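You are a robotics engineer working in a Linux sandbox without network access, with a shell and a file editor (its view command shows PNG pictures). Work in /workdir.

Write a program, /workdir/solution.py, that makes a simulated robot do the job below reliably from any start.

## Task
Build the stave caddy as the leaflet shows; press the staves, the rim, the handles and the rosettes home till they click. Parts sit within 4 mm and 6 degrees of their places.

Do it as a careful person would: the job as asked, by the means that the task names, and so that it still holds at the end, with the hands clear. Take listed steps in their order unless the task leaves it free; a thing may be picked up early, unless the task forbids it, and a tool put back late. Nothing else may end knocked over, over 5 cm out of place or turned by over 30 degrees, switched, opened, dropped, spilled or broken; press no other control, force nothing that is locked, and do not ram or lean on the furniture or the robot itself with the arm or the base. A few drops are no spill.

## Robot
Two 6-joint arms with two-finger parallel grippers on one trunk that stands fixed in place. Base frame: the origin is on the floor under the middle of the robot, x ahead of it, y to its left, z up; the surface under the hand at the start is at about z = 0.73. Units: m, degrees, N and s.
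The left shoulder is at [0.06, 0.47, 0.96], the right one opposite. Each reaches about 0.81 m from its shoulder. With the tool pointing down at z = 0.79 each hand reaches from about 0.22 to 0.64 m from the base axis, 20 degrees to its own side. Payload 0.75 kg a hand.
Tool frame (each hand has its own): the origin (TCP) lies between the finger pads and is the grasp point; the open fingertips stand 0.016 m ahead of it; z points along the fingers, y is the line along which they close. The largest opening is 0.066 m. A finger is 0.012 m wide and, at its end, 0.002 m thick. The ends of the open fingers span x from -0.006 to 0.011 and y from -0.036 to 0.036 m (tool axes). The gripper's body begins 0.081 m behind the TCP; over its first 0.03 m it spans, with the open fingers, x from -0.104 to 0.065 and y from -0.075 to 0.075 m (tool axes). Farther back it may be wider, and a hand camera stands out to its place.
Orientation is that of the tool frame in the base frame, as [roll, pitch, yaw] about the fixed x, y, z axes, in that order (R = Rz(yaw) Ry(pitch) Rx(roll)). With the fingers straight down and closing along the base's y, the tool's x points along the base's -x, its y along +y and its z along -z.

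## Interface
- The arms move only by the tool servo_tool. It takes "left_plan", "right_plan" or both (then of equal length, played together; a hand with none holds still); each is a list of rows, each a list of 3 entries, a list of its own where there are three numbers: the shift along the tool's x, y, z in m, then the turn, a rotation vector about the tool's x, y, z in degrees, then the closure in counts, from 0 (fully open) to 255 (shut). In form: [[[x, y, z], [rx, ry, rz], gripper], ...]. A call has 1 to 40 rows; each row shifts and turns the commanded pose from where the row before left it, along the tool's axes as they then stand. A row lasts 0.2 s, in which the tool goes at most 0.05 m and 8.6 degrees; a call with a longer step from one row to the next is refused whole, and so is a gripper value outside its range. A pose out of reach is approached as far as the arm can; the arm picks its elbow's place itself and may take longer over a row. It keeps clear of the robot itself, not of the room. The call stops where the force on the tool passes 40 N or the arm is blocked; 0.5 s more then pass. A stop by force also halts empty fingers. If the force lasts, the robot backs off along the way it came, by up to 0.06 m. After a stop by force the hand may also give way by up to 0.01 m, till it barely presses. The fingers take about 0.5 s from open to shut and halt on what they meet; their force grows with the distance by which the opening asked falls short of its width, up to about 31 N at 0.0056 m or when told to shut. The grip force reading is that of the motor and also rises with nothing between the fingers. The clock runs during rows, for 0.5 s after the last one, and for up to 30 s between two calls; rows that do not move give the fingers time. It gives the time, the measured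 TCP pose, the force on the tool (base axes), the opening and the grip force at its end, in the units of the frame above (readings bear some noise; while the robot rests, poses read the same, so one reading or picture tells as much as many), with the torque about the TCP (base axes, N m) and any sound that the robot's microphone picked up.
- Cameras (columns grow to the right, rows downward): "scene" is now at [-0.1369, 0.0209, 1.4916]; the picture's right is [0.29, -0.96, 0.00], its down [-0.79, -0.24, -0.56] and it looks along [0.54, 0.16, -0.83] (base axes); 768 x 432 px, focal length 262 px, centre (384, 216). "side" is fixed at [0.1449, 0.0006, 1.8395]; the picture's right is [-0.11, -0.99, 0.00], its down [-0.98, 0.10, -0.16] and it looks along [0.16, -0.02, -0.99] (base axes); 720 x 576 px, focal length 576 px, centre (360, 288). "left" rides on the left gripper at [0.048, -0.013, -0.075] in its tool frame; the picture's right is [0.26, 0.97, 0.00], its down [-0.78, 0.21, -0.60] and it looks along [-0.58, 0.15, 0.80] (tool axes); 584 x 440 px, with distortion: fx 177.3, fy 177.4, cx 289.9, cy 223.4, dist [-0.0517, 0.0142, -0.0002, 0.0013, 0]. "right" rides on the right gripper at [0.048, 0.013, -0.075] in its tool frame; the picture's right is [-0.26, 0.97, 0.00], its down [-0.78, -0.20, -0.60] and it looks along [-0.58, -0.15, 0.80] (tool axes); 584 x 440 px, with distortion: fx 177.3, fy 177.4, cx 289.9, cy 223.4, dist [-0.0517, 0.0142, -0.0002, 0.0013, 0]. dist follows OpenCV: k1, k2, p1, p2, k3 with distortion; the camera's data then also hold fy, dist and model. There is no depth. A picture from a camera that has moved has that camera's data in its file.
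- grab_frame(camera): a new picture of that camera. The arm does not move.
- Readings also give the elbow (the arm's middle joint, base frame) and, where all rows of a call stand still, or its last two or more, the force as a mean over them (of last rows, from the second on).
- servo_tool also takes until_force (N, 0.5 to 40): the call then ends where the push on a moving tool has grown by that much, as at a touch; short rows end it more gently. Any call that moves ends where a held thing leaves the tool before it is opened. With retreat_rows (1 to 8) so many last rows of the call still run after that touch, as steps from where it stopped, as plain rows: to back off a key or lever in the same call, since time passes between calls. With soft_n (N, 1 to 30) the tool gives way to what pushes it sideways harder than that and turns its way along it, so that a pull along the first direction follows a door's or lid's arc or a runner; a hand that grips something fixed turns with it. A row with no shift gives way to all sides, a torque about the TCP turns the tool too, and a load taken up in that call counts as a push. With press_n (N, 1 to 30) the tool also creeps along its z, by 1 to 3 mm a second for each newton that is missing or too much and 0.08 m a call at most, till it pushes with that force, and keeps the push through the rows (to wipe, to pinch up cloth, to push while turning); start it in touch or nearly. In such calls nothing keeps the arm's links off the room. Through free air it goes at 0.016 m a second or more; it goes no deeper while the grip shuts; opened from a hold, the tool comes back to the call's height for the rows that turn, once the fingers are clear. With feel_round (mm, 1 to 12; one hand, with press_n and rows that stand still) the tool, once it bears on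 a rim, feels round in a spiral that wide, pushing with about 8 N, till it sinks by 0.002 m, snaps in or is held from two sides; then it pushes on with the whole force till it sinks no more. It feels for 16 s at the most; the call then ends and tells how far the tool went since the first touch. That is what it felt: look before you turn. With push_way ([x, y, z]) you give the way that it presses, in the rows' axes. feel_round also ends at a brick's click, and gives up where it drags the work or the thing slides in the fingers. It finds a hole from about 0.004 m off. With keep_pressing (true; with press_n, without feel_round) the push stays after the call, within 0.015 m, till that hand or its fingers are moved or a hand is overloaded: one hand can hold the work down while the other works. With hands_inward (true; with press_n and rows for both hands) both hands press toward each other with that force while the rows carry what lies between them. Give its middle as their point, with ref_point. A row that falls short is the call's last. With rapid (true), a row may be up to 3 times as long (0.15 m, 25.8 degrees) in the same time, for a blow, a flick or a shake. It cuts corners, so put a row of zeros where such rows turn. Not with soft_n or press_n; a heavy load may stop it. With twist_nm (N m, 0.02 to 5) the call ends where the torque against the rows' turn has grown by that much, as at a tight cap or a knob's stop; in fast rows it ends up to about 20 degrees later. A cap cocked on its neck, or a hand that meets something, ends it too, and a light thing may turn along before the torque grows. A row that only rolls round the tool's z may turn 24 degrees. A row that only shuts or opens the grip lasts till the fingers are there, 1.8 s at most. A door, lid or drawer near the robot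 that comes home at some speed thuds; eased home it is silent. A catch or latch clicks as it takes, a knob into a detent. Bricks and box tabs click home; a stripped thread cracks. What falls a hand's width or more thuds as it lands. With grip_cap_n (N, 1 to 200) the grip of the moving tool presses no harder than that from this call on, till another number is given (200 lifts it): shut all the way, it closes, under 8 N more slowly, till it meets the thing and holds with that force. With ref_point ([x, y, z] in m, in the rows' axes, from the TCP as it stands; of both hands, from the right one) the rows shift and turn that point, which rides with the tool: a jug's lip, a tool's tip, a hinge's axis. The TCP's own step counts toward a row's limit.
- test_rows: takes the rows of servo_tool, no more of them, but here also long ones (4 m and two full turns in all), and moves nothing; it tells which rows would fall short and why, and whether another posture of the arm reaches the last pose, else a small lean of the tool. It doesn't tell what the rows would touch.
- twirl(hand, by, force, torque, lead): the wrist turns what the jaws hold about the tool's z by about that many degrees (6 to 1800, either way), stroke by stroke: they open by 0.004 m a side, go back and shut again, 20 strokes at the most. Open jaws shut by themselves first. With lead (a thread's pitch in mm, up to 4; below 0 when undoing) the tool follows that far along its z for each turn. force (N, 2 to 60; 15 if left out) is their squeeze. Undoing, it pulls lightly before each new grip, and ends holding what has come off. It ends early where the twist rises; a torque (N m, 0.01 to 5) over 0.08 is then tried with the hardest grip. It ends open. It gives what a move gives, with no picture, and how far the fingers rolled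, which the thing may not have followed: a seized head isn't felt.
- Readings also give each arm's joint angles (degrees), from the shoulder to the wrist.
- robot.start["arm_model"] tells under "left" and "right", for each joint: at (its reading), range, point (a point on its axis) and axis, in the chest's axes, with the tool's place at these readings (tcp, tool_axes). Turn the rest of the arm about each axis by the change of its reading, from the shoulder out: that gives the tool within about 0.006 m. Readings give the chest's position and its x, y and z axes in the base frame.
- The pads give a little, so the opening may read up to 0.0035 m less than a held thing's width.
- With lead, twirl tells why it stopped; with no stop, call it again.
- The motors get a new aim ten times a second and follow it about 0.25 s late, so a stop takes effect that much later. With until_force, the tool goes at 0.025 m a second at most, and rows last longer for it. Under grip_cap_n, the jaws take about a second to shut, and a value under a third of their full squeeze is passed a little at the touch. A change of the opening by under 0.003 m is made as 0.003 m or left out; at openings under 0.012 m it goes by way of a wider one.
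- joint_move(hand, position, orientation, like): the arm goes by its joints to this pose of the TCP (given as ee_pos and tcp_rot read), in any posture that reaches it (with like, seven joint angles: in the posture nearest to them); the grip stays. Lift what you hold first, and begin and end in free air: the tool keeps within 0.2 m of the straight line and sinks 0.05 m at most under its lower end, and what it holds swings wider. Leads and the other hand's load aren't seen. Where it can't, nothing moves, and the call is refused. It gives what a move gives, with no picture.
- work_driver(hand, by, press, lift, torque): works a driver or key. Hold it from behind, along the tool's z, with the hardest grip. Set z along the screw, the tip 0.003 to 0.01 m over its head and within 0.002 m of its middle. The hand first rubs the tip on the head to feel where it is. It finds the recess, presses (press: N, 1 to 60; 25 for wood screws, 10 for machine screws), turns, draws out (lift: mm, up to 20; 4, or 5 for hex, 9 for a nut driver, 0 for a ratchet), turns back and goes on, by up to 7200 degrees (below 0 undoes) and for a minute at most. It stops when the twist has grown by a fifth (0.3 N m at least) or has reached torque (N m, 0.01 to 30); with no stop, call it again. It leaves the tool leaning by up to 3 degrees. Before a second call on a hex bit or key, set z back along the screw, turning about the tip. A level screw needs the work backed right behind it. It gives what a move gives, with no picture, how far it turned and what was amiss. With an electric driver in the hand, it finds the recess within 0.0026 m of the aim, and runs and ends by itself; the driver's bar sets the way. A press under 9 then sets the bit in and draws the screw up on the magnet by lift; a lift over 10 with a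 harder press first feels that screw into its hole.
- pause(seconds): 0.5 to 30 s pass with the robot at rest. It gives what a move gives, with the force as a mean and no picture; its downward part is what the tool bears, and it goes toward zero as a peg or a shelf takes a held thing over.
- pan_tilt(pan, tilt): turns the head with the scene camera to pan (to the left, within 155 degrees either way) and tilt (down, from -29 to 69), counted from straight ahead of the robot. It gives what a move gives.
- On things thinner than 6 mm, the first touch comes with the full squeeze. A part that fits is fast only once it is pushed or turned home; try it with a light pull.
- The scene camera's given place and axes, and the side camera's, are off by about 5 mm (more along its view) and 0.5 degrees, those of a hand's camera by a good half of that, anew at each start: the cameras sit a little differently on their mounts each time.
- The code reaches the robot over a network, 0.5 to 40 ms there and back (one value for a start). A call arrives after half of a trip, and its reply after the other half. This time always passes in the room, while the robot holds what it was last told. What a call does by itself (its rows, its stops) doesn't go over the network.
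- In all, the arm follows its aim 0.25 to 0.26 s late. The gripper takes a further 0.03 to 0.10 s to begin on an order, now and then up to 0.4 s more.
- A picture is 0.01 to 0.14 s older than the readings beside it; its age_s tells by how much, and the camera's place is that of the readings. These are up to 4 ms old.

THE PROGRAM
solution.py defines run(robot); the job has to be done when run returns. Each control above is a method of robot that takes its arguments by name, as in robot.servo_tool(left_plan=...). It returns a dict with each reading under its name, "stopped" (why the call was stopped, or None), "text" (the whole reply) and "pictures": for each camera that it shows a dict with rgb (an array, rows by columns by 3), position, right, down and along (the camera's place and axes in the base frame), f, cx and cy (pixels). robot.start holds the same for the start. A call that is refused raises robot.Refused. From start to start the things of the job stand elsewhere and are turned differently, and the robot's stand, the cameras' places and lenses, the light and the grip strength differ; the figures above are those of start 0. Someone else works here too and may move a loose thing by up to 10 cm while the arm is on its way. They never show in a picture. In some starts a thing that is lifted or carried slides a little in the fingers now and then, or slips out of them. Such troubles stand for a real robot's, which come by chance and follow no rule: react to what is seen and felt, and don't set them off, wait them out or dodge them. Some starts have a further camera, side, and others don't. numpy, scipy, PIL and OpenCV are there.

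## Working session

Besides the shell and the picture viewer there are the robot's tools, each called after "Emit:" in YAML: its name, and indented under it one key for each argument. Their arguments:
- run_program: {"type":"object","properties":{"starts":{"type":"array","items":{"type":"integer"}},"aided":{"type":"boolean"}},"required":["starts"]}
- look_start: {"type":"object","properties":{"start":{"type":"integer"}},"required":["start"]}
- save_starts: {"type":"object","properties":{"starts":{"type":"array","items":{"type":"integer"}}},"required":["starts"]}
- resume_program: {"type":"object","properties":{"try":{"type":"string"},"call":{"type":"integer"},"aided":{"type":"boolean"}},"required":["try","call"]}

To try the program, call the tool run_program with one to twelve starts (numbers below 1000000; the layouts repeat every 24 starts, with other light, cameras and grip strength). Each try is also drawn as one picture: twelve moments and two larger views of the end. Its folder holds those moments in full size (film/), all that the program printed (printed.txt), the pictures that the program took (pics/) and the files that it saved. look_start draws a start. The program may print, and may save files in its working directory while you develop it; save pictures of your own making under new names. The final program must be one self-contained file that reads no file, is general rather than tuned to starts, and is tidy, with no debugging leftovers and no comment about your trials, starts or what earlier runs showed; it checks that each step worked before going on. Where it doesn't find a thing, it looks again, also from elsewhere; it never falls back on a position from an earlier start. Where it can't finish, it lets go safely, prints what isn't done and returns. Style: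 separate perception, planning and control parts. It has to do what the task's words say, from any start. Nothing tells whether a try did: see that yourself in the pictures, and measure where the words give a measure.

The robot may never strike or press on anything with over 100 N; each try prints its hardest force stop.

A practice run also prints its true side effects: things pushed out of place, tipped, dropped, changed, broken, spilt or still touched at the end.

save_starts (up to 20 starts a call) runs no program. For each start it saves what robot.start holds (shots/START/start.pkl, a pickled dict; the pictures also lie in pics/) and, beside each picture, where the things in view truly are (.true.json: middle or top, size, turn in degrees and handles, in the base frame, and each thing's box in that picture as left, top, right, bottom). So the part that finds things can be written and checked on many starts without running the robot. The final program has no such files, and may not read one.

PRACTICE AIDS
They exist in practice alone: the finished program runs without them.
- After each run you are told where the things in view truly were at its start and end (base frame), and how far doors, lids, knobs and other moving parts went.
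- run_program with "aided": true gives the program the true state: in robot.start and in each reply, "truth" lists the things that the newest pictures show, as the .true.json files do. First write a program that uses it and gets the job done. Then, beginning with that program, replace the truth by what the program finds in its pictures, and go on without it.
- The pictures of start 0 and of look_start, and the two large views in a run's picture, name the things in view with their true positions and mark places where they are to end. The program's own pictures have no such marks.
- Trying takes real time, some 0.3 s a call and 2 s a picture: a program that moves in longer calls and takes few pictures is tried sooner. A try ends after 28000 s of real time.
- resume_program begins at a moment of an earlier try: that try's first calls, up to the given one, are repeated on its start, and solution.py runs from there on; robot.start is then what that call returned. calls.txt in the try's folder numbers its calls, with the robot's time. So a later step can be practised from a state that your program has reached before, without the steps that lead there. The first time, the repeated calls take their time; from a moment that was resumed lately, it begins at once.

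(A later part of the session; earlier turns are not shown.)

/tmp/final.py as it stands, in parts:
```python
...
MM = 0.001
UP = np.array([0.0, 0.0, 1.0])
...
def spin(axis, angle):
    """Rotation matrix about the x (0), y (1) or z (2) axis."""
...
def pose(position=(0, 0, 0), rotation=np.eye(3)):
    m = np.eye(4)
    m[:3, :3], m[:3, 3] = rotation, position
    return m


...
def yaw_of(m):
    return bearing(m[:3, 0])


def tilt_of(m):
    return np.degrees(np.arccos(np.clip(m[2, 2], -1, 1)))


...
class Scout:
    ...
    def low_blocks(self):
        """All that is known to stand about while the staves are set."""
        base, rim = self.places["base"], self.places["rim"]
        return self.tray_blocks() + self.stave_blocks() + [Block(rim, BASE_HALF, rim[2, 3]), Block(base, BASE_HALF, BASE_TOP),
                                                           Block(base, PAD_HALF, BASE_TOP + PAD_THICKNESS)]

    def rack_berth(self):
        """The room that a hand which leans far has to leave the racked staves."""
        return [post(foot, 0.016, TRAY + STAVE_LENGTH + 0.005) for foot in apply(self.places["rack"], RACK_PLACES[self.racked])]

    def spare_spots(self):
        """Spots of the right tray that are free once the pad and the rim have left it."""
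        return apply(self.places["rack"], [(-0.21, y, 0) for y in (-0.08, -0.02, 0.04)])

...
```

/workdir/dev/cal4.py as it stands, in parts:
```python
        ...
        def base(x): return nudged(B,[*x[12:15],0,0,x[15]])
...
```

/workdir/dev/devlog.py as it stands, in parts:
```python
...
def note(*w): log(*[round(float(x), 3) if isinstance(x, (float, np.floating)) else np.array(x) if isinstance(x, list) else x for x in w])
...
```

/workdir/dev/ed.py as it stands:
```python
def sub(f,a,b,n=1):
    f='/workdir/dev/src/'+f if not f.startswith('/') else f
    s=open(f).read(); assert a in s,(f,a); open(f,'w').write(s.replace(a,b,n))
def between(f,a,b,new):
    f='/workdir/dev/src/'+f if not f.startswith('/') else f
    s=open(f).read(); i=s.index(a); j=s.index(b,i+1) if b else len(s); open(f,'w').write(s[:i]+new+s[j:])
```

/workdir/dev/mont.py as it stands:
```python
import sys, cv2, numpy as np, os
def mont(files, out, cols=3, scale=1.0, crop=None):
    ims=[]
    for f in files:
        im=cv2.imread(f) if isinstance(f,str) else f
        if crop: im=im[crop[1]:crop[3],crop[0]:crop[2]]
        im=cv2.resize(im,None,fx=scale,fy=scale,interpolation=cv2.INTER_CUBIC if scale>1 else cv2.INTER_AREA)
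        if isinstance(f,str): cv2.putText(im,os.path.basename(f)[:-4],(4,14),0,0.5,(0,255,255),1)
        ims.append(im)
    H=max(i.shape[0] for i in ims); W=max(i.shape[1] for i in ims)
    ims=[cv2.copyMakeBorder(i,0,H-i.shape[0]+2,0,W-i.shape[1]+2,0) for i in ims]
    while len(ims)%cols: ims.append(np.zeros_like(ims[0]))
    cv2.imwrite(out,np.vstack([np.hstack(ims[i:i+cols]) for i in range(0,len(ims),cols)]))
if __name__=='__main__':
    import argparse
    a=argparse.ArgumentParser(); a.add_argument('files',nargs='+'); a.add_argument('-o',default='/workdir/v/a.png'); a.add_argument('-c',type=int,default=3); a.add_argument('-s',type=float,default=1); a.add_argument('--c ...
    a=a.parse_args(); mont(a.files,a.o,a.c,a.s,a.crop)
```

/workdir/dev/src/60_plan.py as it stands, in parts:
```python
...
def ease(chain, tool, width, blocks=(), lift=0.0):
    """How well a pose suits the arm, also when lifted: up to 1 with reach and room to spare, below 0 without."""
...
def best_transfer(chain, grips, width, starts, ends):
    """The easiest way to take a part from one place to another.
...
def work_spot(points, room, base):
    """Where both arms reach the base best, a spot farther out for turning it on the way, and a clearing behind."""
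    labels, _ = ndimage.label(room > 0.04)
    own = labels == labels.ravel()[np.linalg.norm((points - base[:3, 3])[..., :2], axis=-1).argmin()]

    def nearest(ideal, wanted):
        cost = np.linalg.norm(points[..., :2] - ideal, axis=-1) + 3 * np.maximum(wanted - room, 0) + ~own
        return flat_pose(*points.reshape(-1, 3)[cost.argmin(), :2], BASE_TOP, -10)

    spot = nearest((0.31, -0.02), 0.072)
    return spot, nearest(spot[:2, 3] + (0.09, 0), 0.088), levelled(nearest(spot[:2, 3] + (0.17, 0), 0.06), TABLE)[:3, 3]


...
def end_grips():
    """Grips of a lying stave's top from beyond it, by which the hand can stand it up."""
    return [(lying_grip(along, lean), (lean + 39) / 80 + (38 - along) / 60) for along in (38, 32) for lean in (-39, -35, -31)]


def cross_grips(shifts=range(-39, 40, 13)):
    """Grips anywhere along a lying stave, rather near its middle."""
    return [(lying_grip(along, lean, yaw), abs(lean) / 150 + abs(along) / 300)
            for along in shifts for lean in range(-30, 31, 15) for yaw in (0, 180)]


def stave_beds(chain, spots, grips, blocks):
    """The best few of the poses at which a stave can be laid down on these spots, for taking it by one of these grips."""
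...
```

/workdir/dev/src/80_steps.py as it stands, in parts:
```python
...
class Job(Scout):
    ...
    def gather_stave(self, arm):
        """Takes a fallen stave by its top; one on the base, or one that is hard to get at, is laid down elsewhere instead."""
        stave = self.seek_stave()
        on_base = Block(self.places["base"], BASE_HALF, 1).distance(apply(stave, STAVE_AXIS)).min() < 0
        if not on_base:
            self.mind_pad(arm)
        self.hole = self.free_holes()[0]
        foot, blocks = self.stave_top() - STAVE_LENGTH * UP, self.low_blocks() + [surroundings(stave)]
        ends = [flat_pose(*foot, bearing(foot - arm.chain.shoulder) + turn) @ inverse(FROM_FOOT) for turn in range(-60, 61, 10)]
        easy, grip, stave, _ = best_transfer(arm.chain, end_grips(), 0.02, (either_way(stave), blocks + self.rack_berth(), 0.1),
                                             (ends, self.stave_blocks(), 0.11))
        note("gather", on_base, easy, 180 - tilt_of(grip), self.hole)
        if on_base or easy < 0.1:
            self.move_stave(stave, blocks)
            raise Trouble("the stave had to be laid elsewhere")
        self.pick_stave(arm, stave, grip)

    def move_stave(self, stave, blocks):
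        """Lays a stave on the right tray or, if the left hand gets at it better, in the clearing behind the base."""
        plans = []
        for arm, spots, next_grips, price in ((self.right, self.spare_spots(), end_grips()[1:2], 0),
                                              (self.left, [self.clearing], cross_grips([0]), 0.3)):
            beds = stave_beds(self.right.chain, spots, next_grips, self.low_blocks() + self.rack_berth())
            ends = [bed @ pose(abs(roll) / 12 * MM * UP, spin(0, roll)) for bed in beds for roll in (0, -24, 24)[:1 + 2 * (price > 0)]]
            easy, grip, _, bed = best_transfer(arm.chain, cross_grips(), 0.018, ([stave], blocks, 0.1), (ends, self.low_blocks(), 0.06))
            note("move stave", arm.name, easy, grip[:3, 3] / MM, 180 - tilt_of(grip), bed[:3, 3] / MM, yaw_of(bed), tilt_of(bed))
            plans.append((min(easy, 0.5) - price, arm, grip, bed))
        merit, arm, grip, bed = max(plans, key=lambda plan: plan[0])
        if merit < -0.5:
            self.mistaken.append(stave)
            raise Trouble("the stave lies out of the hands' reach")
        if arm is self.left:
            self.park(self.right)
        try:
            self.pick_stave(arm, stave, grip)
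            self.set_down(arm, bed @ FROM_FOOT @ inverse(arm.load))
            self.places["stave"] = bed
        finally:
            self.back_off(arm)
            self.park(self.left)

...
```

```bash
cd /workdir/dev; cat > /tmp/e.py <<'EOF'
from ed import *
sub("60_plan.py", "spot[:2, 3] + (0.17, 0), 0.06)", "spot[:2, 3] + (0.145, 0), 0.06)")
between("80_steps.py", "    def move_stave(", "        merit, arm, grip, bed = max(plans", '''    def move_stave(self, stave, blocks):
        """Lays a stave on the right tray or, if the left hand gets at it better, in the clearing behind the base."""
        plans = []
        for arm, spots, next_grips, rolls, price in ((self.right, self.spare_spots(), end_grips()[1:2], [0], 0),
                                                     (self.left, [self.clearing], cross_grips([0]), (0, -24, 24), 0.35)):
            beds = stave_beds(self.right.chain, spots, next_grips, self.low_blocks() + self.rack_berth())
            beds = [bed @ pose(abs(roll) / 12 * MM * UP, spin(0, roll)) for bed in beds for roll in rolls]
            easy, grip, _, bed = best_transfer(arm.chain, cross_grips(), 0.018, ([stave], blocks, 0.1), (beds, self.low_blocks(), 0.06))
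            note("move stave", arm.name, easy, grip[:3, 3] / MM, 180 - tilt_of(grip), bed[:3, 3] / MM, yaw_of(bed), tilt_of(bed))
            plans.append((min(easy, 0.5) - price, arm, grip, bed))
''')
sub("80_steps.py", '''        if on_base or easy < 0.1:
''', '''        if on_base or easy < 0.1 and ease(arm.chain, stave @ grip, 0.02, blocks + self.rack_berth(), 0.1) < 0.6:
''')
EOF
./py /tmp/e.py; ./build.sh devlog.py e31.py e30.py; python -c "import lib"; python final.py /tmp/final.py
```

```text
undefined: []
unused global _
3045 lines
```

Emit:
run_program:
  starts: [144,145,146,147,148,149,150,151,152,153,154,155]
  aided: true

```text
start 144: the program ran to its end; ended at 1756 s after 825 calls; force stops 0; side effects: none; picture: runs/081_start144/film.png
truly, at the start (base frame, m): drilled caddy base middle [0.343, 0.019, 0.739], turned -5.0 degrees; lining pad middle [0.28, -0.36, 0.745], turned -90.0 degrees; plaited band middle [0.466, 0.233, 0.747], turned -86.0 degrees; plaited band middle [0.296, 0.382, 0.747], turned -86.0 degrees; plaited band middle [0.456, 0.393, 0.747], turned -86.0 degrees; plaited band middle [0.307, 0.223, 0.747], turned -86.0 degrees; wooden stave middle [0.475, -0.175, 0.786], turned -90.0 degrees; wooden stave middle [0.475, -0.225, 0.786], turned -90.0 degrees; wooden stave middle [0.475, -0.275, 0.786], turned -90.0 degrees; wooden stave middle [0.475, -0.325, 0.786], turned -90.0 degrees; wooden stave middle [0.475, -0.375, 0.786], turned -90.0 degrees; wooden stave middle [0.52, -0.175, 0.786], turned -90.0 degrees; wooden stave middle [0.52, -0.225, 0.786], turned -90.0 degrees; wooden stave middle [0.52, -0.275, 0.786], turned -90.0 degrees; wooden stave middle [0.52, -0.325, 0.786], turned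 -90.0 degrees; wooden stave middle [0.52, -0.375, 0.786], turned -90.0 degrees
truly, at the end (base frame, m): drilled caddy base middle [0.304, -0.019, 0.739], turned -13.0 degrees; lining pad middle [0.304, -0.02, 0.755], turned 166.0 degrees; plaited band middle [0.466, 0.233, 0.747], turned -86.0 degrees; plaited band middle [0.296, 0.382, 0.747], turned -86.0 degrees; plaited band middle [0.456, 0.393, 0.747], turned -86.0 degrees; plaited band middle [0.307, 0.223, 0.747], turned -86.0 degrees; wooden stave middle [0.348, 0.01, 0.784], turned -72.0 degrees; wooden stave middle [0.303, -0.018, 0.81], turned -85.0 degrees; wooden stave middle [0.48, -0.273, 0.786], turned -90.0 degrees; wooden stave middle [0.475, -0.324, 0.786], turned -92.0 degrees; wooden stave middle [0.481, -0.373, 0.786], turned -91.0 degrees; wooden stave middle [0.527, -0.17, 0.786], turned -90.0 degrees; wooden stave middle [0.527, -0.22, 0.786], turned -89.0 degrees; wooden stave middle [0.528, -0.27, 0.786], turned -91.0 degrees; wooden stave middle [0.526, -0.323, 0.786], turned -91.0 degrees; wooden stave middle [0.528, -0.37, 0.786], turned -91.0 degrees
Stopped, as it does not come to sit right. Not done: the staves, the bands, the rim, the handles, the rosettes.

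start 145: the program ran to its end; ended at 42 s after 27 calls; force stops 0; side effects: none; picture: runs/081_start145/film.png
truly, at the start (base frame, m): drilled caddy base middle [0.292, 0.07, 0.739], turned -88.0 degrees; lining pad middle [0.211, -0.334, 0.745], turned -157.0 degrees; plaited band middle [0.438, 0.236, 0.747], turned 107.0 degrees; plaited band middle [0.24, 0.413, 0.747], turned 176.0 degrees; plaited band middle [0.42, 0.445, 0.747], turned -90.0 degrees; plaited band middle [0.28, 0.247, 0.747], turned -117.0 degrees; wooden stave middle [0.425, -0.125, 0.786], turned -90.0 degrees; wooden stave middle [0.425, -0.175, 0.786], turned -90.0 degrees; wooden stave middle [0.425, -0.225, 0.786], turned -90.0 degrees; wooden stave middle [0.425, -0.275, 0.786], turned -90.0 degrees; wooden stave middle [0.425, -0.325, 0.786], turned -90.0 degrees; wooden stave middle [0.47, -0.125, 0.786], turned -90.0 degrees; wooden stave middle [0.47, -0.175, 0.786], turned -90.0 degrees; wooden stave middle [0.47, -0.225, 0.786], turned -90.0 degrees; wooden stave middle [0.47, -0.275, 0.786], turned -90.0 degrees; wooden stave middle [0.47, -0.325, 0.786], turned -90.0 degrees
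truly, at the end (base frame, m): drilled caddy base middle [0.292, 0.07, 0.739], turned -88.0 degrees; lining pad middle [0.211, -0.334, 0.745], turned -157.0 degrees; plaited band middle [0.438, 0.236, 0.747], turned 107.0 degrees; plaited band middle [0.24, 0.413, 0.747], turned 176.0 degrees; plaited band middle [0.42, 0.445, 0.747], turned -90.0 degrees; plaited band middle [0.28, 0.247, 0.747], turned -117.0 degrees; wooden stave middle [0.425, -0.125, 0.786], turned -90.0 degrees; wooden stave middle [0.425, -0.175, 0.786], turned -90.0 degrees; wooden stave middle [0.425, -0.225, 0.786], turned -90.0 degrees; wooden stave middle [0.425, -0.275, 0.786], turned -90.0 degrees; wooden stave middle [0.425, -0.325, 0.786], turned -90.0 degrees; wooden stave middle [0.47, -0.125, 0.786], turned -90.0 degrees; wooden stave middle [0.47, -0.175, 0.786], turned -90.0 degrees; wooden stave middle [0.47, -0.225, 0.786], turned -90.0 degrees; wooden stave middle [0.47, -0.275, 0.786], turned -90.0 degrees; wooden stave middle [0.47, -0.325, 0.786], turned -90.0 degrees
Stopped, as the base is not to be seen. Not done: finding the kit, bringing the base within reach, the pad, the staves, the bands, the rim, the handles, the rosettes.

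start 146: the program ran to its end; ended at 2194 s after 1065 calls; force stops 0; side effects: none; picture: runs/081_start146/film.png
truly, at the start (base frame, m): drilled caddy base middle [0.368, 0.042, 0.739], turned -63.0 degrees; lining pad middle [0.304, -0.406, 0.745], turned -87.0 degrees; plaited band middle [0.449, 0.229, 0.747], turned -91.0 degrees; plaited band middle [0.291, 0.391, 0.747], turned -91.0 degrees; plaited band middle [0.451, 0.389, 0.747], turned -91.0 degrees; plaited band middle [0.289, 0.231, 0.747], turned -91.0 degrees; wooden stave middle [0.469, -0.171, 0.786], turned -93.0 degrees; wooden stave middle [0.466, -0.221, 0.786], turned -93.0 degrees; wooden stave middle [0.464, -0.271, 0.786], turned -93.0 degrees; wooden stave middle [0.461, -0.321, 0.786], turned -93.0 degrees; wooden stave middle [0.458, -0.371, 0.786], turned -93.0 degrees; wooden stave middle [0.514, -0.173, 0.786], turned -93.0 degrees; wooden stave middle [0.511, -0.223, 0.786], turned -93.0 degrees; wooden stave middle [0.509, -0.273, 0.786], turned -93.0 degrees; wooden stave middle [0.506, -0.323, 0.786], turned -93.0 degrees; wooden stave middle [0.503, -0.373, 0.786], turned -93.0 degrees
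truly, at the end (base frame, m): drilled caddy base middle [0.314, -0.025, 0.739], turned -10.0 degrees; lining pad middle [0.314, -0.024, 0.755], turned 170.0 degrees; plaited band middle [0.449, 0.229, 0.747], turned -91.0 degrees; plaited band middle [0.291, 0.391, 0.747], turned -91.0 degrees; plaited band middle [0.451, 0.389, 0.747], turned -91.0 degrees; plaited band middle [0.289, 0.231, 0.747], turned -91.0 degrees; wooden stave middle [0.315, -0.025, 0.81], turned -77.0 degrees; wooden stave middle [0.466, -0.221, 0.786], turned -93.0 degrees; wooden stave middle [0.464, -0.271, 0.786], turned -93.0 degrees; wooden stave middle [0.461, -0.321, 0.786], turned -93.0 degrees; wooden stave middle [0.458, -0.371, 0.786], turned -93.0 degrees; wooden stave middle [0.514, -0.173, 0.786], turned -93.0 degrees; wooden stave middle [0.511, -0.223, 0.786], turned -93.0 degrees; wooden stave middle [0.509, -0.273, 0.786], turned -93.0 degrees; wooden stave middle [0.506, -0.323, 0.786], turned -93.0 degrees; wooden stave middle [0.503, -0.373, 0.786], turned -93.0 degrees
Stopped, as it does not come to sit right. Not done: the staves, the bands, the rim, the handles, the rosettes.

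start 147: the program ran to its end; ended at 2815 s after 1347 calls; force stops 0; side effects: none; picture: runs/081_start147/film.png
truly, at the start (base frame, m): drilled caddy base middle [0.406, 0.079, 0.739], turned 166.0 degrees; lining pad middle [0.273, -0.352, 0.745], turned -129.0 degrees; plaited band middle [0.449, 0.246, 0.747], turned -78.0 degrees; plaited band middle [0.291, 0.429, 0.747], turned -84.0 degrees; plaited band middle [0.524, 0.453, 0.747], turned -90.0 degrees; plaited band middle [0.307, 0.27, 0.747], turned -84.0 degrees; wooden stave middle [0.482, -0.12, 0.786], turned -91.0 degrees; wooden stave middle [0.48, -0.17, 0.786], turned -91.0 degrees; wooden stave middle [0.479, -0.22, 0.786], turned -91.0 degrees; wooden stave middle [0.478, -0.27, 0.786], turned -91.0 degrees; wooden stave middle [0.477, -0.32, 0.786], turned -91.0 degrees; wooden stave middle [0.527, -0.122, 0.786], turned -91.0 degrees; wooden stave middle [0.525, -0.172, 0.786], turned -91.0 degrees; wooden stave middle [0.524, -0.221, 0.786], turned -91.0 degrees; wooden stave middle [0.523, -0.271, 0.786], turned -91.0 degrees; wooden stave middle [0.522, -0.321, 0.786], turned -91.0 degrees
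truly, at the end (base frame, m): drilled caddy base middle [0.31, 0.013, 0.739], turned 168.0 degrees; lining pad middle [0.309, 0.011, 0.755], turned 168.0 degrees; plaited band middle [0.449, 0.246, 0.747], turned -78.0 degrees; plaited band middle [0.291, 0.429, 0.747], turned -84.0 degrees; plaited band middle [0.524, 0.453, 0.747], turned -90.0 degrees; plaited band middle [0.307, 0.27, 0.747], turned -84.0 degrees; wooden stave middle [0.267, -0.017, 0.784], turned -131.0 degrees; wooden stave middle [0.352, 0.043, 0.784], turned -72.0 degrees; wooden stave middle [0.317, 0.05, 0.784], turned -58.0 degrees; wooden stave middle [0.366, 0.02, 0.784], turned -27.0 degrees; wooden stave middle [0.282, 0.057, 0.784], turned -40.0 degrees; wooden stave middle [0.302, -0.025, 0.784], turned -14.0 degrees; wooden stave middle [0.26, 0.041, 0.784], turned -59.0 degrees; wooden stave middle [0.359, -0.016, 0.784], turned -64.0 degrees; wooden stave middle [0.306, 0.013, 0.81], turned -50.0 degrees; wooden stave middle [0.523, -0.321, 0.786], turned -91.0 degrees
Stopped, as it does not come to sit right. Not done: the staves, the bands, the rim, the handles, the rosettes.

start 148: the program ran to its end; ended at 1350 s after 703 calls; force stops 0; side effects: none; picture: runs/081_start148/film.png
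truly, at the start (base frame, m): drilled caddy base middle [0.461, 0.054, 0.739], turned -151.0 degrees; lining pad middle [0.392, -0.372, 0.745], turned 45.0 degrees; plaited band middle [0.577, 0.27, 0.747], turned 144.0 degrees; plaited band middle [0.413, 0.43, 0.747], turned 171.0 degrees; plaited band middle [0.57, 0.445, 0.747], turned -90.0 degrees; plaited band middle [0.376, 0.266, 0.747], turned 41.0 degrees; wooden stave middle [0.558, -0.146, 0.786], turned -90.0 degrees; wooden stave middle [0.559, -0.196, 0.786], turned -90.0 degrees; wooden stave middle [0.559, -0.246, 0.786], turned -90.0 degrees; wooden stave middle [0.559, -0.296, 0.786], turned -90.0 degrees; wooden stave middle [0.559, -0.346, 0.786], turned -90.0 degrees; wooden stave middle [0.603, -0.146, 0.786], turned -90.0 degrees; wooden stave middle [0.604, -0.196, 0.786], turned -90.0 degrees; wooden stave middle [0.604, -0.246, 0.786], turned -90.0 degrees; wooden stave middle [0.604, -0.296, 0.786], turned -90.0 degrees; wooden stave middle [0.604, -0.346, 0.786], turned -90.0 degrees
truly, at the end (base frame, m): drilled caddy base middle [0.359, 0.0, 0.739], turned 177.0 degrees; lining pad middle [0.359, 0.0, 0.755], turned -4.0 degrees; plaited band middle [0.577, 0.27, 0.747], turned 144.0 degrees; plaited band middle [0.413, 0.43, 0.747], turned 171.0 degrees; plaited band middle [0.57, 0.445, 0.747], turned -90.0 degrees; plaited band middle [0.376, 0.266, 0.747], turned 41.0 degrees; wooden stave middle [0.397, 0.037, 0.784], turned -79.0 degrees; wooden stave middle [0.321, -0.036, 0.784], turned -5.0 degrees; wooden stave middle [0.414, 0.016, 0.784], turned -24.0 degrees; wooden stave middle [0.361, 0.038, 0.784], turned -45.0 degrees; wooden stave middle [0.362, -0.057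, 0.735], turned 87.0 degrees; wooden stave middle [0.604, -0.145, 0.786], turned -90.0 degrees; wooden stave middle [0.604, -0.195, 0.786], turned -90.0 degrees; wooden stave middle [0.604, -0.245, 0.786], turned -90.0 degrees; wooden stave middle [0.603, -0.295, 0.786], turned -91.0 degrees; wooden stave middle [0.603, -0.344, 0.786], turned -90.0 degrees
Stopped, as it does not come to sit right. Not done: the staves, the bands, the rim, the handles, the rosettes.

start 149: the program ran to its end; ended at 1617 s after 857 calls; force stops 0; side effects: none; picture: runs/081_start149/film.png
truly, at the start (base frame, m): drilled caddy base middle [0.561, -0.003, 0.739], turned -110.0 degrees; lining pad middle [0.371, -0.382, 0.745], turned -24.0 degrees; plaited band middle [0.579, 0.173, 0.747], turned 85.0 degrees; plaited band middle [0.395, 0.389, 0.747], turned -89.0 degrees; plaited band middle [0.546, 0.363, 0.747], turned -111.0 degrees; plaited band middle [0.376, 0.197, 0.747], turned -136.0 degrees; wooden stave middle [0.575, -0.175, 0.786], turned -90.0 degrees; wooden stave middle [0.575, -0.225, 0.786], turned -90.0 degrees; wooden stave middle [0.575, -0.275, 0.786], turned -90.0 degrees; wooden stave middle [0.575, -0.325, 0.786], turned -90.0 degrees; wooden stave middle [0.575, -0.375, 0.786], turned -90.0 degrees; wooden stave middle [0.62, -0.175, 0.786], turned -90.0 degrees; wooden stave middle [0.62, -0.225, 0.786], turned -90.0 degrees; wooden stave middle [0.62, -0.275, 0.786], turned -90.0 degrees; wooden stave middle [0.62, -0.325, 0.786], turned -90.0 degrees; wooden stave middle [0.62, -0.375, 0.786], turned -90.0 degrees
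truly, at the end (base frame, m): drilled caddy base middle [0.355, -0.024, 0.739], turned 174.0 degrees; lining pad middle [0.356, -0.025, 0.755], turned -6.0 degrees; plaited band middle [0.579, 0.173, 0.747], turned 85.0 degrees; plaited band middle [0.395, 0.389, 0.747], turned -89.0 degrees; plaited band middle [0.546, 0.363, 0.747], turned -111.0 degrees; plaited band middle [0.376, 0.197, 0.747], turned -136.0 degrees; wooden stave middle [0.316, -0.059, 0.784], turned 94.0 degrees; wooden stave middle [0.395, 0.01, 0.784], turned -56.0 degrees; wooden stave middle [0.411, -0.012, 0.784], turned -22.0 degrees; wooden stave middle [0.3, -0.037, 0.784], turned 165.0 degrees; wooden stave middle [0.359, 0.013, 0.784], turned -49.0 degrees; wooden stave middle [0.323, 0.017, 0.784], turned -50.0 degrees; wooden stave middle [0.407, -0.048, 0.784], turned -55.0 degrees; wooden stave middle [0.357, -0.058, 0.784], turned 70.0 degrees; wooden stave middle [0.303, -0.001, 0.784], turned -46.0 degrees; wooden stave middle [0.387, -0.066, 0.784], turned -48.0 degrees
Stopped, as test over. Not done: the staves, the bands, the rim, the handles, the rosettes.

start 150: the program ran to its end; ended at 1621 s after 866 calls; force stops 0; side effects: none; picture: runs/081_start150/film.png
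truly, at the start (base frame, m): drilled caddy base middle [0.468, 0.02, 0.739], turned -149.0 degrees; lining pad middle [0.33, -0.36, 0.745], turned -90.0 degrees; plaited band middle [0.539, 0.218, 0.747], turned -88.0 degrees; plaited band middle [0.33, 0.407, 0.747], turned 7.0 degrees; plaited band middle [0.536, 0.387, 0.747], turned -94.0 degrees; plaited band middle [0.366, 0.228, 0.747], turned -176.0 degrees; wooden stave middle [0.525, -0.175, 0.786], turned -90.0 degrees; wooden stave middle [0.525, -0.225, 0.786], turned -90.0 degrees; wooden stave middle [0.525, -0.275, 0.786], turned -90.0 degrees; wooden stave middle [0.525, -0.325, 0.786], turned -90.0 degrees; wooden stave middle [0.525, -0.375, 0.786], turned -90.0 degrees; wooden stave middle [0.57, -0.175, 0.786], turned -90.0 degrees; wooden stave middle [0.57, -0.225, 0.786], turned -90.0 degrees; wooden stave middle [0.57, -0.275, 0.786], turned -90.0 degrees; wooden stave middle [0.57, -0.325, 0.786], turned -90.0 degrees; wooden stave middle [0.57, -0.375, 0.786], turned -90.0 degrees
truly, at the end (base frame, m): drilled caddy base middle [0.306, -0.018, 0.739], turned 168.0 degrees; lining pad middle [0.307, -0.019, 0.755], turned 167.0 degrees; plaited band middle [0.539, 0.218, 0.747], turned -88.0 degrees; plaited band middle [0.33, 0.407, 0.747], turned 7.0 degrees; plaited band middle [0.536, 0.387, 0.747], turned -94.0 degrees; plaited band middle [0.366, 0.228, 0.747], turned -176.0 degrees; wooden stave middle [0.262, -0.053, 0.784], turned 33.0 degrees; wooden stave middle [0.35, 0.011, 0.784], turned -51.0 degrees; wooden stave middle [0.314, 0.019, 0.784], turned -48.0 degrees; wooden stave middle [0.363, -0.012, 0.784], turned -25.0 degrees; wooden stave middle [0.299, -0.056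, 0.784], turned -66.0 degrees; wooden stave middle [0.279, 0.026, 0.784], turned -66.0 degrees; wooden stave middle [0.257, 0.01, 0.784], turned -36.0 degrees; wooden stave middle [0.356, -0.047, 0.784], turned -54.0 degrees; wooden stave middle [0.334, -0.063, 0.784], turned -53.0 degrees; wooden stave middle [0.25, -0.025, 0.784], turned 95.0 degrees
Stopped, as test over. Not done: the staves, the bands, the rim, the handles, the rosettes.

start 151: the program ran to its end; ended at 1311 s after 685 calls; force stops 0; side effects: none; picture: runs/081_start151/film.png
truly, at the start (base frame, m): drilled caddy base middle [0.408, -0.051, 0.739], turned 32.0 degrees; lining pad middle [0.335, -0.446, 0.745], turned -83.0 degrees; plaited band middle [0.509, 0.211, 0.747], turned -87.0 degrees; plaited band middle [0.367, 0.328, 0.747], turned -76.0 degrees; plaited band middle [0.533, 0.394, 0.747], turned -3.0 degrees; plaited band middle [0.364, 0.166, 0.747], turned -168.0 degrees; wooden stave middle [0.508, -0.24, 0.786], turned -83.0 degrees; wooden stave middle [0.513, -0.289, 0.786], turned -83.0 degrees; wooden stave middle [0.519, -0.339, 0.786], turned -83.0 degrees; wooden stave middle [0.525, -0.389, 0.786], turned -83.0 degrees; wooden stave middle [0.531, -0.438, 0.786], turned -83.0 degrees; wooden stave middle [0.552, -0.234, 0.786], turned -83.0 degrees; wooden stave middle [0.558, -0.284, 0.786], turned -83.0 degrees; wooden stave middle [0.564, -0.334, 0.786], turned -83.0 degrees; wooden stave middle [0.57, -0.383, 0.786], turned -83.0 degrees; wooden stave middle [0.575, -0.433, 0.786], turned -83.0 degrees
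truly, at the end (base frame, m): drilled caddy base middle [0.301, -0.02, 0.739], turned -9.0 degrees; lining pad middle [0.301, -0.022, 0.755], turned -9.0 degrees; plaited band middle [0.509, 0.211, 0.747], turned -87.0 degrees; plaited band middle [0.367, 0.328, 0.747], turned -76.0 degrees; plaited band middle [0.533, 0.394, 0.747], turned -3.0 degrees; plaited band middle [0.364, 0.166, 0.747], turned -168.0 degrees; wooden stave middle [0.26, -0.052, 0.784], turned -30.0 degrees; wooden stave middle [0.343, 0.011, 0.784], turned -47.0 degrees; wooden stave middle [0.358, -0.011, 0.784], turned -24.0 degrees; wooden stave middle [0.307, 0.017, 0.784], turned -36.0 degrees; wooden stave middle [0.272, 0.023, 0.784], turned -11.0 degrees; wooden stave middle [0.352, -0.047, 0.784], turned -54.0 degrees; wooden stave middle [0.295, -0.058, 0.784], turned 36.0 degrees; wooden stave middle [0.251, 0.006, 0.784], turned -35.0 degrees; wooden stave middle [0.331, -0.064, 0.784], turned -46.0 degrees; wooden stave middle [0.245, -0.03, 0.784], turned 3.0 degrees
Stopped, as test over. Not done: the staves, the bands, the rim, the handles, the rosettes.

start 152: the program ran to its end; ended at 1054 s after 552 calls; force stops 0; side effects: none; picture: runs/081_start152/film.png
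truly, at the start (base frame, m): drilled caddy base middle [0.434, 0.072, 0.739], turned -26.0 degrees; lining pad middle [0.269, -0.34, 0.745], turned -3.0 degrees; plaited band middle [0.475, 0.274, 0.747], turned -59.0 degrees; plaited band middle [0.315, 0.457, 0.747], turned -90.0 degrees; plaited band middle [0.475, 0.456, 0.747], turned -90.0 degrees; plaited band middle [0.288, 0.254, 0.747], turned -154.0 degrees; wooden stave middle [0.467, -0.115, 0.786], turned -90.0 degrees; wooden stave middle [0.467, -0.165, 0.786], turned -90.0 degrees; wooden stave middle [0.467, -0.215, 0.786], turned -90.0 degrees; wooden stave middle [0.466, -0.265, 0.786], turned -90.0 degrees; wooden stave middle [0.466, -0.315, 0.786], turned -90.0 degrees; wooden stave middle [0.512, -0.116, 0.786], turned -90.0 degrees; wooden stave middle [0.512, -0.166, 0.786], turned -90.0 degrees; wooden stave middle [0.512, -0.216, 0.786], turned -90.0 degrees; wooden stave middle [0.511, -0.266, 0.786], turned -90.0 degrees; wooden stave middle [0.511, -0.316, 0.786], turned -90.0 degrees
truly, at the end (base frame, m): drilled caddy base middle [0.263, 0.017, 0.739], turned -28.0 degrees; lining pad middle [0.261, 0.015, 0.755], turned -27.0 degrees; plaited band middle [0.475, 0.274, 0.747], turned -59.0 degrees; plaited band middle [0.315, 0.457, 0.747], turned -90.0 degrees; plaited band middle [0.475, 0.456, 0.747], turned -90.0 degrees; plaited band middle [0.288, 0.254, 0.747], turned -154.0 degrees; wooden stave middle [0.244, -0.038, 0.737], turned 63.0 degrees; wooden stave middle [0.466, -0.166, 0.786], turned -90.0 degrees; wooden stave middle [0.466, -0.216, 0.786], turned -90.0 degrees; wooden stave middle [0.466, -0.266, 0.786], turned -90.0 degrees; wooden stave middle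 [0.466, -0.316, 0.786], turned -90.0 degrees; wooden stave middle [0.511, -0.116, 0.786], turned -90.0 degrees; wooden stave middle [0.511, -0.166, 0.786], turned -90.0 degrees; wooden stave middle [0.511, -0.216, 0.786], turned -90.0 degrees; wooden stave middle [0.511, -0.266, 0.786], turned -90.0 degrees; wooden stave middle [0.511, -0.316, 0.786], turned -90.0 degrees
Stopped, as it does not come to sit right. Not done: the staves, the bands, the rim, the handles, the rosettes.

start 153: the program ran to its end; ended at 1251 s after 690 calls; force stops 0; side effects: none; picture: runs/081_start153/film.png
truly, at the start (base frame, m): drilled caddy base middle [0.533, -0.029, 0.739], turned 114.0 degrees; lining pad middle [0.444, -0.457, 0.745], turned -168.0 degrees; plaited band middle [0.595, 0.216, 0.747], turned -89.0 degrees; plaited band middle [0.46, 0.34, 0.747], turned 3.0 degrees; plaited band middle [0.613, 0.394, 0.747], turned -177.0 degrees; plaited band middle [0.451, 0.201, 0.747], turned 87.0 degrees; wooden stave middle [0.625, -0.225, 0.786], turned -90.0 degrees; wooden stave middle [0.625, -0.275, 0.786], turned -90.0 degrees; wooden stave middle [0.625, -0.325, 0.786], turned -90.0 degrees; wooden stave middle [0.625, -0.375, 0.786], turned -90.0 degrees; wooden stave middle [0.625, -0.425, 0.786], turned -90.0 degrees; wooden stave middle [0.67, -0.225, 0.786], turned -90.0 degrees; wooden stave middle [0.67, -0.275, 0.786], turned -90.0 degrees; wooden stave middle [0.67, -0.325, 0.786], turned -90.0 degrees; wooden stave middle [0.67, -0.375, 0.786], turned -90.0 degrees; wooden stave middle [0.67, -0.425, 0.786], turned -90.0 degrees
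truly, at the end (base frame, m): drilled caddy base middle [0.405, -0.03, 0.739], turned 166.0 degrees; lining pad middle [0.407, -0.029, 0.755], turned 163.0 degrees; plaited band middle [0.595, 0.216, 0.747], turned -89.0 degrees; plaited band middle [0.46, 0.34, 0.747], turned 3.0 degrees; plaited band middle [0.613, 0.394, 0.747], turned -177.0 degrees; plaited band middle [0.451, 0.201, 0.747], turned 87.0 degrees; wooden stave middle [0.449, -0.002, 0.784], turned -57.0 degrees; wooden stave middle [0.361, -0.058, 0.784], turned 159.0 degrees; wooden stave middle [0.462, -0.026, 0.784], turned -36.0 degrees; wooden stave middle [0.415, 0.007, 0.784], turned -59.0 degrees; wooden stave middle [0.348, -0.034, 0.784], turned 153.0 degrees; wooden stave middle [0.38, 0.016, 0.784], turned -50.0 degrees; wooden stave middle [0.453, -0.061, 0.784], turned -62.0 degrees; wooden stave middle [0.357, 0.001, 0.784], turned -47.0 degrees; wooden stave middle [0.431, -0.076, 0.784], turned -45.0 degrees; wooden stave middle [0.396, -0.067, 0.784], turned -51.0 degrees
Stopped, as test over. Not done: the staves, the bands, the rim, the handles, the rosettes.

start 154: the program ran to its end; ended at 3056 s after 1391 calls; force stops 0; side effects: none; picture: runs/081_start154/film.png
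truly, at the start (base frame, m): drilled caddy base middle [0.48, 0.038, 0.739], turned 35.0 degrees; lining pad middle [0.324, -0.313, 0.745], turned -87.0 degrees; plaited band middle [0.524, 0.275, 0.747], turned -88.0 degrees; plaited band middle [0.358, 0.428, 0.747], turned -88.0 degrees; plaited band middle [0.518, 0.435, 0.747], turned -88.0 degrees; plaited band middle [0.364, 0.268, 0.747], turned -88.0 degrees; wooden stave middle [0.508, -0.117, 0.786], turned -87.0 degrees; wooden stave middle [0.511, -0.167, 0.786], turned -87.0 degrees; wooden stave middle [0.514, -0.217, 0.786], turned -87.0 degrees; wooden stave middle [0.516, -0.267, 0.786], turned -87.0 degrees; wooden stave middle [0.519, -0.317, 0.786], turned -87.0 degrees; wooden stave middle [0.553, -0.115, 0.786], turned -87.0 degrees; wooden stave middle [0.556, -0.165, 0.786], turned -87.0 degrees; wooden stave middle [0.559, -0.215, 0.786], turned -87.0 degrees; wooden stave middle [0.561, -0.265, 0.786], turned -87.0 degrees; wooden stave middle [0.564, -0.315, 0.786], turned -87.0 degrees
truly, at the end (base frame, m): drilled caddy base middle [0.31, 0.005, 0.739], turned -9.0 degrees; lining pad middle [0.31, 0.004, 0.755], turned 171.0 degrees; plaited band middle [0.524, 0.275, 0.747], turned -88.0 degrees; plaited band middle [0.358, 0.428, 0.747], turned -88.0 degrees; plaited band middle [0.518, 0.435, 0.747], turned -88.0 degrees; plaited band middle [0.364, 0.268, 0.747], turned -88.0 degrees; wooden stave middle [0.351, 0.037, 0.784], turned -78.0 degrees; wooden stave middle [0.316, 0.042, 0.784], turned -71.0 degrees; wooden stave middle [0.269, -0.027, 0.784], turned 7.0 degrees; wooden stave middle [0.366, 0.014, 0.784], turned -28.0 degrees; wooden stave middle [0.28,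 0.048, 0.784], turned -39.0 degrees; wooden stave middle [0.308, 0.006, 0.81], turned -69.0 degrees; wooden stave middle [0.541, -0.176, 0.786], turned -76.0 degrees; wooden stave middle [0.551, -0.219, 0.786], turned -86.0 degrees; wooden stave middle [0.555, -0.269, 0.786], turned -85.0 degrees; wooden stave middle [0.559, -0.319, 0.786], turned -85.0 degrees
Stopped, as it does not come to sit right. Not done: the staves, the bands, the rim, the handles, the rosettes.

start 155: the program ran to its end; ended at 1344 s after 628 calls; force stops 1, the hardest at 51 N; side effects: none; picture: runs/081_start155/film.png
truly, at the start (base frame, m): drilled caddy base middle [0.36, -0.018, 0.739], turned -160.0 degrees; lining pad middle [0.211, -0.399, 0.745], turned -164.0 degrees; plaited band middle [0.422, 0.179, 0.747], turned -4.0 degrees; plaited band middle [0.227, 0.376, 0.747], turned -169.0 degrees; plaited band middle [0.498, 0.382, 0.747], turned 5.0 degrees; plaited band middle [0.273, 0.213, 0.747], turned -76.0 degrees; wooden stave middle [0.425, -0.196, 0.786], turned -91.0 degrees; wooden stave middle [0.424, -0.246, 0.786], turned -91.0 degrees; wooden stave middle [0.423, -0.296, 0.786], turned -91.0 degrees; wooden stave middle [0.423, -0.346, 0.786], turned -91.0 degrees; wooden stave middle [0.422, -0.396, 0.786], turned -91.0 degrees; wooden stave middle [0.47, -0.197, 0.786], turned -91.0 degrees; wooden stave middle [0.469, -0.247, 0.786], turned -91.0 degrees; wooden stave middle [0.468, -0.297, 0.786], turned -91.0 degrees; wooden stave middle [0.468, -0.347, 0.786], turned -91.0 degrees; wooden stave middle [0.467, -0.397, 0.786], turned -91.0 degrees
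truly, at the end (base frame, m): drilled caddy base middle [0.307, -0.022, 0.739], turned 169.0 degrees; lining pad middle [0.308, -0.022, 0.755], turned 170.0 degrees; plaited band middle [0.422, 0.179, 0.747], turned -4.0 degrees; plaited band middle [0.227, 0.376, 0.747], turned -169.0 degrees; plaited band middle [0.498, 0.382, 0.747], turned 5.0 degrees; plaited band middle [0.273, 0.213, 0.747], turned -76.0 degrees; wooden stave middle [0.272, -0.075, 0.734], turned 76.0 degrees; wooden stave middle [0.425, -0.246, 0.786], turned -91.0 degrees; wooden stave middle [0.425, -0.296, 0.786], turned -91.0 degrees; wooden stave middle [0.424, -0.346, 0.786], turned -91.0 degrees; wooden stave middle [0.423, -0.396, 0.786], turned -91.0 degrees; wooden stave middle [0.471, -0.197, 0.786], turned -91.0 degrees; wooden stave middle [0.47, -0.247, 0.786], turned -91.0 degrees; wooden stave middle [0.47, -0.297, 0.786], turned -91.0 degrees; wooden stave middle [0.469, -0.347, 0.786], turned -91.0 degrees; wooden stave middle [0.468, -0.397, 0.786], turned -91.0 degrees
Stopped, as it does not come to sit right. Not done: the staves, the bands, the rim, the handles, the rosettes.
```

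```bash
cd /workdir/dev; cat /workdir/runs/081_start145/log.txt | cut -c1-200 | head; ls /workdir/runs/081_start145/pics/*.png | sed 's/.*\///' | tr '\n' ' '; python mont.py $(ls /workdir/runs/081_start145/pics/*_left.png | tail -9) -s 0.9
```

```text
[20] TROUBLE the base is not to be seen
[23] checkpoint trouble
[27] checkpoint trouble
000_left.png 000_right.png 000_scene.png 000_side.png 005_left.png 007_left.png 010_left.png 012_left.png 015_left.png 017_left.png 020_left.png 022_left.png 025_left.png 
```

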